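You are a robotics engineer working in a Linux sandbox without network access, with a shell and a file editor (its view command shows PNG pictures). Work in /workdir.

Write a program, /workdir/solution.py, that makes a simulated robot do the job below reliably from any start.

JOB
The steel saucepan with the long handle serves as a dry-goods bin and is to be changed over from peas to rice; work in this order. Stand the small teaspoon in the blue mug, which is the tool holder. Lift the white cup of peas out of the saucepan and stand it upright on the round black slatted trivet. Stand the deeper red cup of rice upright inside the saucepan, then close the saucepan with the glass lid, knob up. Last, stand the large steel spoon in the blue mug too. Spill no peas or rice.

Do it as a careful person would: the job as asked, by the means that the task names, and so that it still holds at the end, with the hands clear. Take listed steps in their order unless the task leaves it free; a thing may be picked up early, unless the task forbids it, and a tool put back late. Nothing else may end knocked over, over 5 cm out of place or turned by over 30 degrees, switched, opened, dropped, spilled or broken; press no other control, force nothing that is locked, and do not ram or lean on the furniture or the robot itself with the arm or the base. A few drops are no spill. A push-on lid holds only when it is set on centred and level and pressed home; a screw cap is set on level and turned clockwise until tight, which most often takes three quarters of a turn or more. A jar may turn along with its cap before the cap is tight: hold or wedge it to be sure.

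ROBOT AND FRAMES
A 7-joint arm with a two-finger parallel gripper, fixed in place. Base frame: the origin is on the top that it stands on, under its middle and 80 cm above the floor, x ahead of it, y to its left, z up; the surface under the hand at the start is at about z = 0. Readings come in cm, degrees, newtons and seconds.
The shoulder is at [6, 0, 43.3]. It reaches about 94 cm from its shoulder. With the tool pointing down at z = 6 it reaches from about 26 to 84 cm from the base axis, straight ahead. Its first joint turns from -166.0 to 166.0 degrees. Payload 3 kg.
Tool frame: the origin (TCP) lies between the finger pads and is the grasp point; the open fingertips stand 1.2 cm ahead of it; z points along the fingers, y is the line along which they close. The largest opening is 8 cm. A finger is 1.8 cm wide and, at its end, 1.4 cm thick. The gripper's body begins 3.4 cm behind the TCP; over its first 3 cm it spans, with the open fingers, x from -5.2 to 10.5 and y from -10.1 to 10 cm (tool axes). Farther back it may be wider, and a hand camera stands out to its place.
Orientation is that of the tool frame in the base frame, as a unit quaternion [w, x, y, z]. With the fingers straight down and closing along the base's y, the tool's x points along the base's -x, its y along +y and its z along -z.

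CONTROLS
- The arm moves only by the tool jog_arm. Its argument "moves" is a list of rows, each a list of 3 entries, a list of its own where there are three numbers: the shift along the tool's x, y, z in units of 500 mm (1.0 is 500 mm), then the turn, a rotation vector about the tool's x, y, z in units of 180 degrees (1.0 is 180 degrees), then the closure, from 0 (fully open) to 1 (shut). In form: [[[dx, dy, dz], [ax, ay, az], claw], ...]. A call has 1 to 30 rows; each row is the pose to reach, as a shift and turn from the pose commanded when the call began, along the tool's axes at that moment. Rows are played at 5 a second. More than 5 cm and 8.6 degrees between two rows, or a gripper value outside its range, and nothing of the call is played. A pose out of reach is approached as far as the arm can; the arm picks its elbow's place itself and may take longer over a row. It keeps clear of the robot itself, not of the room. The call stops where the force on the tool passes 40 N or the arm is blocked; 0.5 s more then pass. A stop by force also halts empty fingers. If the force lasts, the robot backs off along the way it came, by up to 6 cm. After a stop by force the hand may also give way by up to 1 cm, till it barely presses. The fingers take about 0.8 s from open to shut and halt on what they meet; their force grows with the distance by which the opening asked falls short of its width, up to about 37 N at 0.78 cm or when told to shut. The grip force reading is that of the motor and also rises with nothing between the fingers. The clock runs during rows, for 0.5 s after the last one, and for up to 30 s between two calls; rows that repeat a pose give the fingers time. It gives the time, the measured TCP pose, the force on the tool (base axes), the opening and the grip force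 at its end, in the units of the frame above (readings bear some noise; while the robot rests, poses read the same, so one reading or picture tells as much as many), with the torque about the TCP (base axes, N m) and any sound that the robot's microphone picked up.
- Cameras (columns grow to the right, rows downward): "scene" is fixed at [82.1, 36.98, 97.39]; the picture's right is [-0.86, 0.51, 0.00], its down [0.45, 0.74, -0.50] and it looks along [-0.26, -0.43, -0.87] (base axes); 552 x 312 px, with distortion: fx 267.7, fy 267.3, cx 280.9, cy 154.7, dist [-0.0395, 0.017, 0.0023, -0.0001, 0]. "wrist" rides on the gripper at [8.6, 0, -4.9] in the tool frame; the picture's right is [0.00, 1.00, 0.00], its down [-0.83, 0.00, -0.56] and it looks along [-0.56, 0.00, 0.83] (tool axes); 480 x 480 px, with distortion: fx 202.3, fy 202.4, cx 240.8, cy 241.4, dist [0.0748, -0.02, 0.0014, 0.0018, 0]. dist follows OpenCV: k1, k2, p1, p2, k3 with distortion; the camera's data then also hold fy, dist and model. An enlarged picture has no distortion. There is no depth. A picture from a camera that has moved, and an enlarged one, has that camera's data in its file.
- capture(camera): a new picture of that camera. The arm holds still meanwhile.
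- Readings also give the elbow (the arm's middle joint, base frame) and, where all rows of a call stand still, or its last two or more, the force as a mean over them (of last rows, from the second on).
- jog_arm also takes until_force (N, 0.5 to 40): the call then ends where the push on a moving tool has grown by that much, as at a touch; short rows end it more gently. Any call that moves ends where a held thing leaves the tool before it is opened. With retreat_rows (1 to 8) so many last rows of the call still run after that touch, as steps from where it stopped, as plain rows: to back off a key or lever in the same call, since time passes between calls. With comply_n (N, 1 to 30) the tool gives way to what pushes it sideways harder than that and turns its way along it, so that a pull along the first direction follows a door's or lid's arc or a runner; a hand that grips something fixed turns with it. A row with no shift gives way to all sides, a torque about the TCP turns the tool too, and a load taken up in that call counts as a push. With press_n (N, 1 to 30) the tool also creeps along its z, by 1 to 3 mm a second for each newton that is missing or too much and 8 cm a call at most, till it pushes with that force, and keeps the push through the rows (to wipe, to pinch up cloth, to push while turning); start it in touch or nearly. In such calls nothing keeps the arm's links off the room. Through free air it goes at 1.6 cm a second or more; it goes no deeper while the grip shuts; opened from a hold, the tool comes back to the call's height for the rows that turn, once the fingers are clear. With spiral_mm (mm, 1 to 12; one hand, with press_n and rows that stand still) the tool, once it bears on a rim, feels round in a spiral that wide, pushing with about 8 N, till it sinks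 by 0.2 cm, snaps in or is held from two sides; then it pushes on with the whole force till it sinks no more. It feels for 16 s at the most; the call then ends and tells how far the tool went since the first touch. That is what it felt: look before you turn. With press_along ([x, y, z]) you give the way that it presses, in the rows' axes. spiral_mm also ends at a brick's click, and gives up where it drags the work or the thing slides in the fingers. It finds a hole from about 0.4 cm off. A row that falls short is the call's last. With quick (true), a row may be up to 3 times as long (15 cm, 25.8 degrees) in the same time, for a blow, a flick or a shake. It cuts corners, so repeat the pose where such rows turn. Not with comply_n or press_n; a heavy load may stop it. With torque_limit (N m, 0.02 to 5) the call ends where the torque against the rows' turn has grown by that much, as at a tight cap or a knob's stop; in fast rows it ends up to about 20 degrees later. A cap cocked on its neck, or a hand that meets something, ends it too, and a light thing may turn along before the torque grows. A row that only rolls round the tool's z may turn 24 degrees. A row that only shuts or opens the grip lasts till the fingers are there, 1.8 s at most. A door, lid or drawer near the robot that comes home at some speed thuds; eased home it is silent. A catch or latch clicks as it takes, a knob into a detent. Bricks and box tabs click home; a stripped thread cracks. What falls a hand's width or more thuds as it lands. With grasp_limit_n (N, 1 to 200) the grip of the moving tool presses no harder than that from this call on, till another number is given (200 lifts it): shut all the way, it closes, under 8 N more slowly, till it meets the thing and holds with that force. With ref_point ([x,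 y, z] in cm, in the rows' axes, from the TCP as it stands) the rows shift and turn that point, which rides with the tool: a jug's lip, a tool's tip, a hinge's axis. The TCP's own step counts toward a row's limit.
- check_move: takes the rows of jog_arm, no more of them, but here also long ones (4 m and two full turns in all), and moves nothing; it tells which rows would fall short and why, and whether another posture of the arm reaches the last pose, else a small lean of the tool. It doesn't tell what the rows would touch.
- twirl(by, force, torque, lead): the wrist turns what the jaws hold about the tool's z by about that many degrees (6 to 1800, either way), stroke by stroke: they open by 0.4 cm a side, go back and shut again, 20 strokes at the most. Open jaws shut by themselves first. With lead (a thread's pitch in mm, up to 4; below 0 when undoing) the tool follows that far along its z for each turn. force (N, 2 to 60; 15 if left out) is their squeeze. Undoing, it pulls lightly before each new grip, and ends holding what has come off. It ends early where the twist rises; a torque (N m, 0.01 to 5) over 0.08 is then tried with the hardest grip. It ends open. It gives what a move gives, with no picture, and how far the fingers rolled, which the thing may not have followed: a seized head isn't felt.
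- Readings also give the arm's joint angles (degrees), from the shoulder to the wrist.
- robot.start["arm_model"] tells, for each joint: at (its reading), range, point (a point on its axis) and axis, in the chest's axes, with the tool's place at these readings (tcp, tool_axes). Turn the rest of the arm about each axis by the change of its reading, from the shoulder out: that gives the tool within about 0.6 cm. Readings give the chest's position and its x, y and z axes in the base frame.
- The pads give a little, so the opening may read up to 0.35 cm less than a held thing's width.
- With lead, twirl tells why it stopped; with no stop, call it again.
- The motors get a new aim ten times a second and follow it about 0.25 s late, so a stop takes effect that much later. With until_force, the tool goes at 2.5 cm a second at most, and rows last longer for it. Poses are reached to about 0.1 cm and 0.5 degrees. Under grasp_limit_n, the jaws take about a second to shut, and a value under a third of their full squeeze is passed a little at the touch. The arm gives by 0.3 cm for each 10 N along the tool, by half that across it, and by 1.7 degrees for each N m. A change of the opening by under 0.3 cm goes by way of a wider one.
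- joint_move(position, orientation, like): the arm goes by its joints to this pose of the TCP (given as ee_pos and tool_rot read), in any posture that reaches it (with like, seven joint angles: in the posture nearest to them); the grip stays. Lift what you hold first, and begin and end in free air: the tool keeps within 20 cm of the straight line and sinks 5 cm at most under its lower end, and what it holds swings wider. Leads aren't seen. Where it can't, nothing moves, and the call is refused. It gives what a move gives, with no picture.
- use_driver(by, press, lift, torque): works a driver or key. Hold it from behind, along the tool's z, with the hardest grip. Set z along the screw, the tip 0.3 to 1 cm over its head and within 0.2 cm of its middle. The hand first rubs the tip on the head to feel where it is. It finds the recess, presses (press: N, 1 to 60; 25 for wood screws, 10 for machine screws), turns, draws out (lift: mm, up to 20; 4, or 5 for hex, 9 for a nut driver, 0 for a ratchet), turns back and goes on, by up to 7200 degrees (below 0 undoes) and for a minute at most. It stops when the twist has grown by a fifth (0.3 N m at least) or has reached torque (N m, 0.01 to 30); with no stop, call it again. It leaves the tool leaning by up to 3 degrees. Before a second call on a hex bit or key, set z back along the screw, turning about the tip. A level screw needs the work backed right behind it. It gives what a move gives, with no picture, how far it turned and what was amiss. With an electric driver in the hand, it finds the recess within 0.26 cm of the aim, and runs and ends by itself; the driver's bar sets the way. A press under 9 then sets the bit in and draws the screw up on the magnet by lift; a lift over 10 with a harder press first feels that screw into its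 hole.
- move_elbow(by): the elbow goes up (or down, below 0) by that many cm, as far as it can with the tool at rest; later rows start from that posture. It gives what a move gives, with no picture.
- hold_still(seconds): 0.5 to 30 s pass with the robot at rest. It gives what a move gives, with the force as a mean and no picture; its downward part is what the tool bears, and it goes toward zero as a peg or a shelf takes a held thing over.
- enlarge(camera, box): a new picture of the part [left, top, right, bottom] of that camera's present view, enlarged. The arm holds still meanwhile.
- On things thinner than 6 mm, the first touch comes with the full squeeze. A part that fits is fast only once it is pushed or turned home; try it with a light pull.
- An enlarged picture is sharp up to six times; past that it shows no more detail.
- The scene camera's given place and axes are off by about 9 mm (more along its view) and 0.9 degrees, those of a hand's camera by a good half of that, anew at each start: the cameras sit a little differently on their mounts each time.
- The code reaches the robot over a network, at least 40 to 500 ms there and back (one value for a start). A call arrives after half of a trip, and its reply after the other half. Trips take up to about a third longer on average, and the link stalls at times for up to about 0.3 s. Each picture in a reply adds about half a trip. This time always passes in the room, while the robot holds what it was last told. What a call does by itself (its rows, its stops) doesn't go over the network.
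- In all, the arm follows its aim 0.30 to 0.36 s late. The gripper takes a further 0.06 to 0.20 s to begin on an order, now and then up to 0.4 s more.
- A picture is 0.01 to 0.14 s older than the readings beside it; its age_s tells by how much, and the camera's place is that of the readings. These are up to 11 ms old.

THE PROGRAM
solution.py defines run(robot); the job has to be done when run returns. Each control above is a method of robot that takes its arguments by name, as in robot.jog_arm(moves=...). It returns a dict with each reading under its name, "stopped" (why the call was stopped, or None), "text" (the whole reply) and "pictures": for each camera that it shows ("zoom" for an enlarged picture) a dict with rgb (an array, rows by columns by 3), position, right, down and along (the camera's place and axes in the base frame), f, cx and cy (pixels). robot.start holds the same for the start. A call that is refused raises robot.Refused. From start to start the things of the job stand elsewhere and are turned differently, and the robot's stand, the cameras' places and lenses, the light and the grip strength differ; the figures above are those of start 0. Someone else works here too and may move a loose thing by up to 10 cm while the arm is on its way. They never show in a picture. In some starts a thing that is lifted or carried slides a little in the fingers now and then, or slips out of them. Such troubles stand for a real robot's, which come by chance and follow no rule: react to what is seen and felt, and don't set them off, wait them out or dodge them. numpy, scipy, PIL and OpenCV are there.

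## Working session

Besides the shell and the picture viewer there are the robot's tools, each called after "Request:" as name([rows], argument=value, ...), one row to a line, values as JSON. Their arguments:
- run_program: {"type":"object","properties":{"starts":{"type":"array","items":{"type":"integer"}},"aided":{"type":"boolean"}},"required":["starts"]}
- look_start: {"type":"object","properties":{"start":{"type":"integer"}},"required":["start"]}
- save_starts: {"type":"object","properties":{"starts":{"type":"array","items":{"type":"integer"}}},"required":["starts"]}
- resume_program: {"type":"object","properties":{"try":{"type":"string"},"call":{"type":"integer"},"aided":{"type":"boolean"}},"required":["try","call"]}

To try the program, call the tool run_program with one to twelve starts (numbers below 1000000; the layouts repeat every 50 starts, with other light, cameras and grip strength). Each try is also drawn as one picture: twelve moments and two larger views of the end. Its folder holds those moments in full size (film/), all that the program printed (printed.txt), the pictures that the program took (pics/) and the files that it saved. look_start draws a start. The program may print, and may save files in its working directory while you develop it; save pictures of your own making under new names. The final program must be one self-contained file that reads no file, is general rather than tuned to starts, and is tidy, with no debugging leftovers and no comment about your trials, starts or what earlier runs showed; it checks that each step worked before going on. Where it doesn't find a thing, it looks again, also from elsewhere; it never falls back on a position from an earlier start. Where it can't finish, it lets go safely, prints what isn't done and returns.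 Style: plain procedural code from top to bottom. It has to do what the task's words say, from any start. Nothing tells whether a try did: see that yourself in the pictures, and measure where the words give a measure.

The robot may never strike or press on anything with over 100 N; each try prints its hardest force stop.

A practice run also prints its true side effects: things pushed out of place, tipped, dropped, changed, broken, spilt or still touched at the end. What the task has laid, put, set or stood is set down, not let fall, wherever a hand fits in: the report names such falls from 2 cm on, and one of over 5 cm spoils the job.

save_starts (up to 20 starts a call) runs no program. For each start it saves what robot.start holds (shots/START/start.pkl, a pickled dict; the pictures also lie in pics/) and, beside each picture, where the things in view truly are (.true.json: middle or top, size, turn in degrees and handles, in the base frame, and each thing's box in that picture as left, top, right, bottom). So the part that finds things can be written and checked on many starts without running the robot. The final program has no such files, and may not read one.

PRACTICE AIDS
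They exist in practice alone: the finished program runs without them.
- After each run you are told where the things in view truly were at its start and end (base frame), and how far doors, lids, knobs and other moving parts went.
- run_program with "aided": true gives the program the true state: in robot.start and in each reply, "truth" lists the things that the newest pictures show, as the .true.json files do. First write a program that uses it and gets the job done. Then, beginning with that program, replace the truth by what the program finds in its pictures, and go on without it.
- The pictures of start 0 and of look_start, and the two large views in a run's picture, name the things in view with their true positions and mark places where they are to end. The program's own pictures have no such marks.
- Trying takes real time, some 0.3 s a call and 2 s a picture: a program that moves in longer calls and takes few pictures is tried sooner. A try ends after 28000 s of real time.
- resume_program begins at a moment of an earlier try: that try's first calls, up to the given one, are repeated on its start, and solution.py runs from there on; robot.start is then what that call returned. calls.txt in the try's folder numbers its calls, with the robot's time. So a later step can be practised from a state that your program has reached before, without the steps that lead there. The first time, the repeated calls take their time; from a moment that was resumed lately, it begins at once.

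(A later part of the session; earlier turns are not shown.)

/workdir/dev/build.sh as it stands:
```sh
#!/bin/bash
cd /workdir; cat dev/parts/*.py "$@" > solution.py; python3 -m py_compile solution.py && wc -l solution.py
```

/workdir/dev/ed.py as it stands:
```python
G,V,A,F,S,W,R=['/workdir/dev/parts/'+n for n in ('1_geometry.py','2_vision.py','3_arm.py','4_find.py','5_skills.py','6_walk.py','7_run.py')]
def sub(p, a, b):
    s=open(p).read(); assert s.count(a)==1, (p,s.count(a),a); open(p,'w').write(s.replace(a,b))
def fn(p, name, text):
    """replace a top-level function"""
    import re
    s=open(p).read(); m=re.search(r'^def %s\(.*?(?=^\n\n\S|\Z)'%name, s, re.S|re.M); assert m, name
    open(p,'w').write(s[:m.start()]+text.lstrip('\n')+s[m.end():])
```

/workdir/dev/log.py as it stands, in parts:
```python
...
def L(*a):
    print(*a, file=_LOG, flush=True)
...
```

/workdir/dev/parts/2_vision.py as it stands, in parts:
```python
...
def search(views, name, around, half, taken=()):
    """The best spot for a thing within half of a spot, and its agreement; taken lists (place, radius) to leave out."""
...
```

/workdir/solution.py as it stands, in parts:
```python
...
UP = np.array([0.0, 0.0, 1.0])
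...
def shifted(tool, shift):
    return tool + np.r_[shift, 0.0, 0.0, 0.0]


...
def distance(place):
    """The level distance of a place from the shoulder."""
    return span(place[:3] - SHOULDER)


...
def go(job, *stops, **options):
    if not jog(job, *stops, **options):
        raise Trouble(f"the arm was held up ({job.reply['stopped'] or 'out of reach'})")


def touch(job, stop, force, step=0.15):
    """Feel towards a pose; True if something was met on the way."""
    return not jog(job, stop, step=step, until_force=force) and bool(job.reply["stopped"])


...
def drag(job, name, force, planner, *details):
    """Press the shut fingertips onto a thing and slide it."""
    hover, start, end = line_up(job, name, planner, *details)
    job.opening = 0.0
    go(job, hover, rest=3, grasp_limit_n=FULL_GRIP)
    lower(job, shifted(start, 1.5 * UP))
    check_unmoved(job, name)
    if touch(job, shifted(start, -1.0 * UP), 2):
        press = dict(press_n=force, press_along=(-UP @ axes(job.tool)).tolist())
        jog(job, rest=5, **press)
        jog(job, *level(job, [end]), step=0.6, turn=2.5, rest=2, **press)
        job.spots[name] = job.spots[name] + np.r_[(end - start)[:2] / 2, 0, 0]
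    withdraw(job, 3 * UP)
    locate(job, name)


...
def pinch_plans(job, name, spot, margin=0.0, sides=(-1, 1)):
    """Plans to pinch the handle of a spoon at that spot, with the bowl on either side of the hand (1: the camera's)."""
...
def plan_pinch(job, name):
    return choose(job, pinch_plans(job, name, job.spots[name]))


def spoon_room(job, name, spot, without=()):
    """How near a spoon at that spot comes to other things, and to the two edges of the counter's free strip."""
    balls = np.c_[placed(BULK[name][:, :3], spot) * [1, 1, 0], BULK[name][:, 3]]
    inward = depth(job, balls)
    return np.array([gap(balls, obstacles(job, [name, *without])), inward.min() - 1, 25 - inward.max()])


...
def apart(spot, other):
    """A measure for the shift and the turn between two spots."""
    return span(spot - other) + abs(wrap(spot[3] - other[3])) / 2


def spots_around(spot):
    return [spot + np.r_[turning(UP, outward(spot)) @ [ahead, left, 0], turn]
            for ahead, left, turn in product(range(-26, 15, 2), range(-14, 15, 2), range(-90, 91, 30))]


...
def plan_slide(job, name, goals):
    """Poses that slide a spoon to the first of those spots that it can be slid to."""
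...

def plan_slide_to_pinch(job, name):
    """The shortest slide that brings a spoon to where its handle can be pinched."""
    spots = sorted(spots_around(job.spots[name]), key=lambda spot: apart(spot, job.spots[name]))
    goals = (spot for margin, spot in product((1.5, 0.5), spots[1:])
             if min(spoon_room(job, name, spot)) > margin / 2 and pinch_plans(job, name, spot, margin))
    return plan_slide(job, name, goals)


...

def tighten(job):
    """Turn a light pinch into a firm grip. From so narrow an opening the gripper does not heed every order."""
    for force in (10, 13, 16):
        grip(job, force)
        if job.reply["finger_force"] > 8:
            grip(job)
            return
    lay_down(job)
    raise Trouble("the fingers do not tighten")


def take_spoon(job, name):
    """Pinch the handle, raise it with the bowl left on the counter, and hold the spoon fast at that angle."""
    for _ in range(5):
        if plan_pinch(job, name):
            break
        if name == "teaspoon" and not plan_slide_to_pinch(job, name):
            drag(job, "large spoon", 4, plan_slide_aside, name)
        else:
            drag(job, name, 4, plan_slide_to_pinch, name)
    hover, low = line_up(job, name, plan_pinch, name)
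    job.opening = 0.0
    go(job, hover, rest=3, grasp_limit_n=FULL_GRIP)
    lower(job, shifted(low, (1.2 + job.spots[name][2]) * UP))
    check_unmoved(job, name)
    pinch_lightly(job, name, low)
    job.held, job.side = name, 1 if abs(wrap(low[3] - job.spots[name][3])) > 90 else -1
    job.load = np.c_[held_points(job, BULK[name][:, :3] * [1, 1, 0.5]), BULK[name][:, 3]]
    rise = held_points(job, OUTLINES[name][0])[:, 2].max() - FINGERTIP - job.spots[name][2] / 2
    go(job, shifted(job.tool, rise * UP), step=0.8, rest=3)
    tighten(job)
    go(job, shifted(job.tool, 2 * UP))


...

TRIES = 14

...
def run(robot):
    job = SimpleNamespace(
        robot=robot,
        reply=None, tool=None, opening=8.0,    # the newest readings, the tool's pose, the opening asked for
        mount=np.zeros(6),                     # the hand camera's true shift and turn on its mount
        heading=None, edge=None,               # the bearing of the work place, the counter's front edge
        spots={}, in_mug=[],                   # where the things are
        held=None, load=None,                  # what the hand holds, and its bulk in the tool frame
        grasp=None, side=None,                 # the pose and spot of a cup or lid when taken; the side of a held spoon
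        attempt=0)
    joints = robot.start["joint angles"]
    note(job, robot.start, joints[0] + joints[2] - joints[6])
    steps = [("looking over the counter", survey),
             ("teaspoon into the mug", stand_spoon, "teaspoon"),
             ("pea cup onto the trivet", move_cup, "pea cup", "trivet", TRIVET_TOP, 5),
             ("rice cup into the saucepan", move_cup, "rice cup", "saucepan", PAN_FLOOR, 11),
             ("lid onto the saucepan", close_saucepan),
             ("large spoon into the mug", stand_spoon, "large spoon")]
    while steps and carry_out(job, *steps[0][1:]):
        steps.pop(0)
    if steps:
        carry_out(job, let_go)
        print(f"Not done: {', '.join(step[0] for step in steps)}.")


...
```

```bash
cd /workdir; cat > dev/pinches.py <<'E'
import glob,re,sys,json,numpy as np
rows=[]
for d in sorted(glob.glob('runs/0[4-9]*')+glob.glob('runs/1*')):
    try: L=[l for l in open(d+'/log.txt') if not l.startswith('   *')]
    except: continue
    if int(d[5:8])<int(sys.argv[1]): continue
    for i,l in enumerate(L[:-1]):
        if ' take_spoon<' in l and 'pinch_lightly<take_spoon' in L[i-1] and 'grasp_limit' not in l:
            p=json.loads(re.search(r'\[[-\d., ]+\]',L[i-1]).group())
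            w=float(re.search(r' w ([\d.]+)',L[i-1]).group(1)); f=re.search(r' f([\d.]+)',L[i-1]); f=float(f.group(1)) if f else 0
            ok='tighten' in L[i+1]
            ok2=ok and not any('back_off' in x for x in L[i+1:i+4])
            rows.append((np.hypot(p[0]-6,p[1]),w,f,ok,ok2,d[5:],p))
rows.sort()
for lo,hi in ((0,36),(36,40),(40,45),(45,55),(55,65),(65,90)):
    for nm,sel in (('tea',lambda r:r[1]<.98),('big',lambda r:r[1]>=.98)):
        s=[r for r in rows if lo<=r[0]<hi and sel(r)]
        print(lo,hi,nm,len(s),sum(r[3] for r in s),sum(r[4] for r in s))
for r in rows:
    if not r[4] or r[0]<40: print('%.1f'%r[0],*r[1:])
E
python3 dev/pinches.py 55
```

```text
0 36 tea 0 0 0
0 36 big 7 0 0
36 40 tea 2 1 1
36 40 big 4 2 2
40 45 tea 3 1 1
40 45 big 8 3 3
45 55 tea 16 6 6
45 55 big 29 10 10
55 65 tea 20 8 8
55 65 big 21 8 8
65 90 tea 54 17 17
65 90 big 22 8 8
32.2 1.15 2.1 False False 071_start65 [37.38, 7.06, 1.25]
32.4 1.15 2.3 False False 071_start65 [37.61, 7.29, 1.25]
32.6 1.14 3.2 False False 071_start65 [37.76, 7.15, 1.24]
32.7 1.15 2.6 False False 071_start65 [37.92, 7.05, 1.24]
32.8 1.16 2.1 False False 071_start65 [38.04, 7.22, 1.23]
33.4 1.14 2.5 False False 071_start65 [38.58, 7.19, 1.27]
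33.4 1.13 3.3 False False 071_start65 [38.57, 7.31, 1.24]
36.2 1.1 2.2 True True 071_start65 [41.33, 7.72, 1.24]
36.4 0.81 2.6 False False 056_start15 [42.4, 1.79, 1.24]
39.2 0.84 2.1 True True 071_start76 [44.52, 7.06, 1.25]
39.3 3.93 2.8 False False 056_start5 [44.66, 7.16, 1.97]
39.6 1.13 2.2 True True 070_start30 [45.44, 3.74, 1.24]
39.9 3.96 1.5 False False 056_start5 [45.32, 6.62, 1.98]
40.6 1.15 2.4 False False 055_start8 [46.64, 0.54, 1.24]
40.6 1.16 2.3 False False 056_start24 [46.51, 3.31, 1.24]
41.7 0.86 2.6 False False 071_start76 [46.99, 7.42, 1.25]
41.7 0.81 3.0 False False 056_start26 [47.06, 7.47, 1.23]
42.8 1.13 2.5 False False 066_start30 [48.71, 2.82, 1.22]
44.3 1.12 3.0 False False 066_start38 [49.9, 5.63, 1.25]
44.8 1.11 3.2 False False 070_start30 [50.67, 2.69, 1.25]
45.1 0.83 2.4 False False 066_start15 [51.06, 2.22, 1.24]
45.8 1.12 2.3 False False 066_start39 [51.17, 7.84, 1.26]
45.9 1.11 3.2 False False 068_start39 [51.27, 7.76, 1.27]
46.5 3.94 3.2 False False 056_start5 [52.04, 6.27, 2.04]
46.5 1.15 3.5 False False 066_start15 [51.47, 9.61, 1.23]
46.5 1.14 1.3 False False 056_start15 [51.5, 9.61, 1.25]
48.0 1.16 1.7 False False 056_start13 [53.43, 7.44, 1.23]
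48.2 0.85 1.7 False False 056_start17 [52.87, 11.25, 1.24]
48.8 1.15 2.3 False False 056_start17 [54.74, 2.05, 1.23]
49.0 1.15 2.5 False False 056_start11 [54.93, 1.74, 1.23]
50.1 1.16 1.6 False False 058_start18 [56.14, 0.47, 1.23]
50.2 0.82 2.1 False False 066_start15 [56.14, 2.69, 1.25]
50.5 1.13 2.0 False False 055_start7 [56.48, 0.14, 1.25]
50.6 1.16 2.6 False False 056_start22 [56.56, 0.56, 1.23]
51.4 0.85 3.4 False False 066_start33 [57.35, 2.29, 1.23]
51.6 3.94 3.5 False False 058_start14 [57.16, 6.58, 1.82]
51.7 1.13 2.4 False False 055_start10 [57.63, 2.02, 1.24]
52.1 1.14 2.1 False False 066_start29 [57.05, 10.21, 1.25]
52.2 0.82 1.8 False False 056_start15 [58.17, -0.01, 1.23]
52.4 3.92 3.0 False False 055_start7 [58.38, 2.2, 1.23]
52.6 1.15 2.5 False False 055_start9 [58.51, -2.2, 1.22]
53.6 0.84 2.7 False False 066_start33 [59.49, 2.82, 1.23]
53.6 0.83 3.9 False False 066_start39 [59.29, 5.6, 1.22]
54.0 0.84 2.0 False False 056_start24 [59.5, 7.16, 1.23]
54.2 3.93 2.1 False False 058_start25 [33.95, 46.48, 1.24]
54.3 3.94 1.8 False False 056_start25 [34.04, 46.47, 1.25]
54.6 1.15 1.7 False False 055_start3 [60.17, 7.05, 1.26]
54.8 0.86 3.7 False False 063_start27 [60.39, 7.07, 1.25]
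55.0 0.9 2.3 False False 056_start15 [60.99, 0.33, 1.24]
55.0 0.81 3.6 False False 066_start35 [60.68, 6.15, 1.22]
55.4 1.15 2.2 False False 066_start34 [61.37, 0.6, 1.27]
56.6 0.87 1.6 False False 056_start16 [62.32, 5.61, 1.24]
57.3 0.88 4.1 False False 061_start32 [63.21, 2.63, 1.24]
57.8 0.84 2.8 False False 066_start36 [63.7, 3.4, 1.25]
58.8 1.14 2.4 False False 066_start35 [64.82, 1.79, 1.24]
59.0 0.83 1.9 False False 062_start27 [64.64, 6.67, 1.23]
59.8 1.15 1.3 False False 056_start16 [65.67, 3.12, 1.24]
59.8 1.16 1.9 False False 058_start18 [65.73, 3.16, 1.24]
60.1 0.85 1.3 False False 056_start11 [66.0, 2.56, 1.26]
60.9 0.83 3.3 False False 066_start36 [66.47, 6.89, 1.23]
60.9 0.83 3.3 False False 056_start11 [66.37, 8.22, 1.23]
61.0 0.83 2.6 False False 055_start9 [66.99, 1.9, 1.24]
61.2 3.94 3.5 False False 056_start5 [67.16, 3.24, 1.23]
61.5 0.85 1.4 False False 055_start9 [67.46, 2.75, 1.27]
61.9 1.15 1.7 False False 058_start25 [46.09, 47.16, 1.25]
62.5 1.17 2.2 False False 055_start8 [68.51, -0.04, 1.25]
62.5 1.17 1.5 False False 056_start25 [47.14, 47.11, 1.26]
63.3 3.93 2.1 False False 055_start8 [69.34, -0.27, 1.26]
63.4 0.86 3.3 False False 056_start22 [68.24, 12.02, 1.23]
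63.5 1.11 2.3 False False 058_start14 [69.2, 6.46, 1.23]
63.8 3.94 3.2 False False 056_start5 [69.76, 3.36, 1.26]
64.2 1.16 1.4 False False 058_start21 [69.53, 9.4, 1.25]
64.7 1.15 1.5 False False 056_start26 [70.63, -2.58, 1.26]
64.9 0.83 4.2 False False 066_start30 [70.53, 7.02, 1.24]
66.0 0.84 3.9 False False 066_start30 [71.75, 6.17, 1.23]
66.7 0.85 1.8 False False 056_start21 [72.65, 2.85, 1.23]
66.8 0.88 1.7 False False 058_start21 [72.73, 2.77, 1.25]
66.8 1.13 3.0 False False 058_start14 [72.22, 8.73, 1.27]
66.8 0.82 3.5 False False 068_start21 [72.74, 2.92, 1.27]
67.1 1.16 2.5 False False 069_start31 [73.08, 2.36, 1.22]
67.7 0.84 2.8 False False 066_start34 [73.7, 1.56, 1.26]
67.8 0.89 1.3 False False 055_start8 [73.58, -5.4, 1.24]
68.2 0.83 2.6 False False 066_start36 [74.13, 1.94, 1.24]
68.3 1.15 2.0 False False 061_start32 [73.92, 6.94, 1.23]
68.4 0.81 2.9 False False 064_start37 [73.76, 9.18, 1.23]
68.4 0.87 1.4 False False 055_start7 [73.52, 11.19, 1.24]
68.5 1.18 2.0 False False 063_start28 [73.72, 10.04, 1.23]
69.1 1.16 2.6 False False 056_start5 [75.09, -0.22, 1.25]
69.3 1.14 2.2 False False 066_start33 [74.86, 7.95, 1.24]
69.4 0.86 2.8 False False 066_start29 [75.39, 0.67, 1.25]
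69.4 1.13 2.5 False False 066_start36 [74.98, 7.89, 1.24]
70.0 0.82 2.8 False False 066_start36 [75.9, 3.63, 1.24]
70.3 1.14 2.5 False False 066_start5 [75.74, 8.66, 1.28]
70.4 3.93 3.1 False False 056_start22 [76.4, -2.54, 1.28]
71.9 0.84 2.0 False False 066_start38 [77.77, -4.91, 1.24]
71.9 0.87 2.9 False False 055_start3 [77.88, 2.98, 1.24]
72.4 3.93 2.0 False False 058_start18 [78.41, -0.17, 1.24]
72.4 0.84 1.8 False False 061_start32 [78.35, 3.24, 1.24]
72.5 1.18 1.5 False False 064_start37 [78.49, 2.63, 1.24]
72.6 0.8 1.6 False False 056_start13 [78.57, 2.21, 1.25]
72.9 3.93 3.3 False False 058_start14 [78.43, 8.55, 1.25]
73.0 1.16 2.2 False False 064_start27 [78.93, 2.99, 1.23]
73.2 0.86 1.7 False False 064_start37 [78.3, 11.32, 1.25]
74.1 1.16 1.4 False False 056_start5 [80.08, 2.38, 1.23]
74.2 0.83 3.2 False False 063_start27 [79.88, 6.61, 1.26]
74.2 0.79 3.8 False False 066_start5 [80.06, -4.99, 1.24]
74.2 0.85 3.1 False False 066_start5 [80.14, -3.72, 1.26]
74.5 0.86 2.4 False False 066_start5 [80.32, -5.34, 1.26]
74.5 0.84 3.0 False False 056_start5 [80.34, -5.34, 1.27]
74.7 0.83 3.5 False False 055_start5 [80.46, -5.35, 1.24]
74.7 0.87 1.8 False False 062_start27 [80.43, 6.57, 1.26]
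74.8 0.84 3.2 False False 069_start12 [53.67, 57.6, 1.23]
74.8 0.84 3.3 False False 062_start28 [80.49, 6.66, 1.22]
74.9 0.87 1.7 False False 064_start27 [80.61, 6.56, 1.24]
75.0 0.82 3.9 False False 063_start28 [80.64, 6.84, 1.24]
75.2 0.81 2.8 False False 066_start35 [81.17, -1.94, 1.24]
75.3 0.85 1.8 False False 061_start5 [81.18, -4.91, 1.26]
75.5 0.85 2.4 False False 055_start10 [81.48, 3.05, 1.25]
75.6 0.85 1.6 False False 058_start14 [81.55, 3.68, 1.25]
76.2 0.81 2.9 False False 056_start25 [62.95, 50.68, 1.24]
76.3 0.83 2.7 False False 058_start25 [63.06, 50.64, 1.24]
76.7 0.87 1.6 False False 063_start28 [82.42, 6.75, 1.25]
76.8 0.82 1.6 False False 056_start18 [82.22, 9.55, 1.25]
76.9 0.83 2.3 False False 063_start27 [82.68, 5.65, 1.2]
76.9 0.84 2.1 False False 058_start18 [82.3, 9.57, 1.25]
```

```bash
cd /workdir; cat > dev/pinches.py <<'E'
import glob,re,sys,json,numpy as np
rows=[]
for d in sorted(glob.glob('runs/0[4-9]*')+glob.glob('runs/1*')):
    try: L=[l for l in open(d+'/log.txt') if not l.startswith('   *')]
    except: continue
    if int(d[5:8])<int(sys.argv[1]): continue
    for i,l in enumerate(L[:-1]):
        if ' take_spoon<' in l and 'pinch_lightly<take_spoon' in L[i-1] and 'grasp_limit' not in l:
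            p=json.loads(re.search(r'\[[-\d., ]+\]',L[i-1]).group())
            w=float(re.search(r' w ([\d.]+)',L[i-1]).group(1)); f=re.search(r' f([\d.]+)',L[i-1]); f=float(f.group(1)) if f else 0
            if w>2: continue
            ok='back_off' not in L[i+1]
            ok2=ok and not any('back_off' in x for x in L[i+1:i+4])
            rows.append((np.hypot(p[0]-6,p[1]),w,f,ok,ok2,d[5:],p))
rows.sort()
for lo,hi in ((0,36),(36,40),(40,45),(45,55),(55,65),(65,90)):
    for nm,sel in (('tea',lambda r:r[1]<.98),('big',lambda r:r[1]>=.98)):
        s=[r for r in rows if lo<=r[0]<hi and sel(r)]
        print(lo,hi,nm,len(s),sum(r[3] for r in s),sum(r[4] for r in s))
for r in rows:
    if not r[4]: print('%.1f'%r[0],*r[1:])
E
python3 dev/pinches.py 55
```

```text
0 36 tea 0 0 0
0 36 big 7 0 0
36 40 tea 2 2 2
36 40 big 2 2 2
40 45 tea 3 2 2
40 45 big 8 7 7
45 55 tea 16 15 15
45 55 big 24 23 23
55 65 tea 20 20 18
55 65 big 18 18 18
65 90 tea 54 47 45
65 90 big 19 18 18
32.2 1.15 2.1 False False 071_start65 [37.38, 7.06, 1.25]
32.4 1.15 2.3 False False 071_start65 [37.61, 7.29, 1.25]
32.6 1.14 3.2 False False 071_start65 [37.76, 7.15, 1.24]
32.7 1.15 2.6 False False 071_start65 [37.92, 7.05, 1.24]
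32.8 1.16 2.1 False False 071_start65 [38.04, 7.22, 1.23]
33.4 1.14 2.5 False False 071_start65 [38.58, 7.19, 1.27]
33.4 1.13 3.3 False False 071_start65 [38.57, 7.31, 1.24]
41.7 0.86 2.6 False False 071_start76 [46.99, 7.42, 1.25]
44.8 1.11 3.2 False False 070_start30 [50.67, 2.69, 1.25]
45.9 1.11 3.2 False False 068_start39 [51.27, 7.76, 1.27]
53.6 0.84 2.7 False False 066_start33 [59.49, 2.82, 1.23]
60.1 0.85 1.3 True False 056_start11 [66.0, 2.56, 1.26]
61.5 0.85 1.4 True False 055_start9 [67.46, 2.75, 1.27]
66.0 0.84 3.9 False False 066_start30 [71.75, 6.17, 1.23]
66.8 0.82 3.5 False False 068_start21 [72.74, 2.92, 1.27]
67.1 1.16 2.5 False False 069_start31 [73.08, 2.36, 1.22]
73.2 0.86 1.7 True False 064_start37 [78.3, 11.32, 1.25]
74.2 0.83 3.2 False False 063_start27 [79.88, 6.61, 1.26]
74.2 0.85 3.1 False False 066_start5 [80.14, -3.72, 1.26]
74.5 0.86 2.4 False False 066_start5 [80.32, -5.34, 1.26]
74.8 0.84 3.2 False False 069_start12 [53.67, 57.6, 1.23]
75.0 0.82 3.9 False False 063_start28 [80.64, 6.84, 1.24]
75.3 0.85 1.8 True False 061_start5 [81.18, -4.91, 1.26]
```

```bash
cd /workdir; cp -r dev/parts dev/parts_072; cat > /tmp/e.py <<'E'
import sys; sys.path.insert(0,'dev')
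from ed import *
fn(S,'plan_slide_to_pinch','''def plan_slide_to_pinch(job, name, least=1):
    """A short slide that brings a spoon to where its handle can be pinched, best not too near the robot."""
    now = job.spots[name]
    spots = [spot for spot in spots_around(now) if apart(spot, now) > least]
    spots.sort(key=lambda spot: apart(spot, now) + 2 * max(0, 48 - distance(spot)))
    goals = (spot for margin, spot in product((1.5, 0.5), spots)
             if min(spoon_room(job, name, spot)) > margin / 2 and pinch_plans(job, name, spot, margin))
    return plan_slide(job, name, goals)
''')
sub(S,'''    for _ in range(5):
        if plan_pinch(job, name):
            break
''','''    job.takes += 1
    if job.takes % 3 == 0 and plan_slide_to_pinch(job, name, 3):    # it is not to be had where it lies
        drag(job, name, 4, plan_slide_to_pinch, name, 3)
    for _ in range(5):
        if plan_pinch(job, name):
            break
''')
sub(S,'''    tighten(job)
    go(job, shifted(job.tool, 2 * UP))
''','''    tighten(job)
    job.takes = 0
    go(job, shifted(job.tool, 2 * UP))
''')
sub(S,"if touch(job, shifted(start, -1.0 * UP), 2):","if touch(job, shifted(start, -1.2 * UP), 2):")
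sub(R,"        attempt=0)","        attempt=0, takes=0)                    # the failed tries at this step; the tries at taking a spoon")
sub(R,"TRIES = 14","TRIES = 20")
E
python3 /tmp/e.py; dev/build.sh dev/log.py; grep -n "takes" solution.py
```

```text
1448 solution.py
108:# The room that each thing takes, as upright cylinders: x, y, top, radius.
346:    """The pose, moved in or out as far as it takes to keep the elbow off both ends of its range."""
1000:    """The slide that takes the large spoon out of the way between the robot and another thing."""
1054:    job.takes += 1
1055:    if job.takes % 3 == 0 and plan_slide_to_pinch(job, name, 3):    # it is not to be had where it lies
1075:    job.takes = 0
1388:        attempt=0, takes=0)                    # the failed tries at this step; the tries at taking a spoon
```

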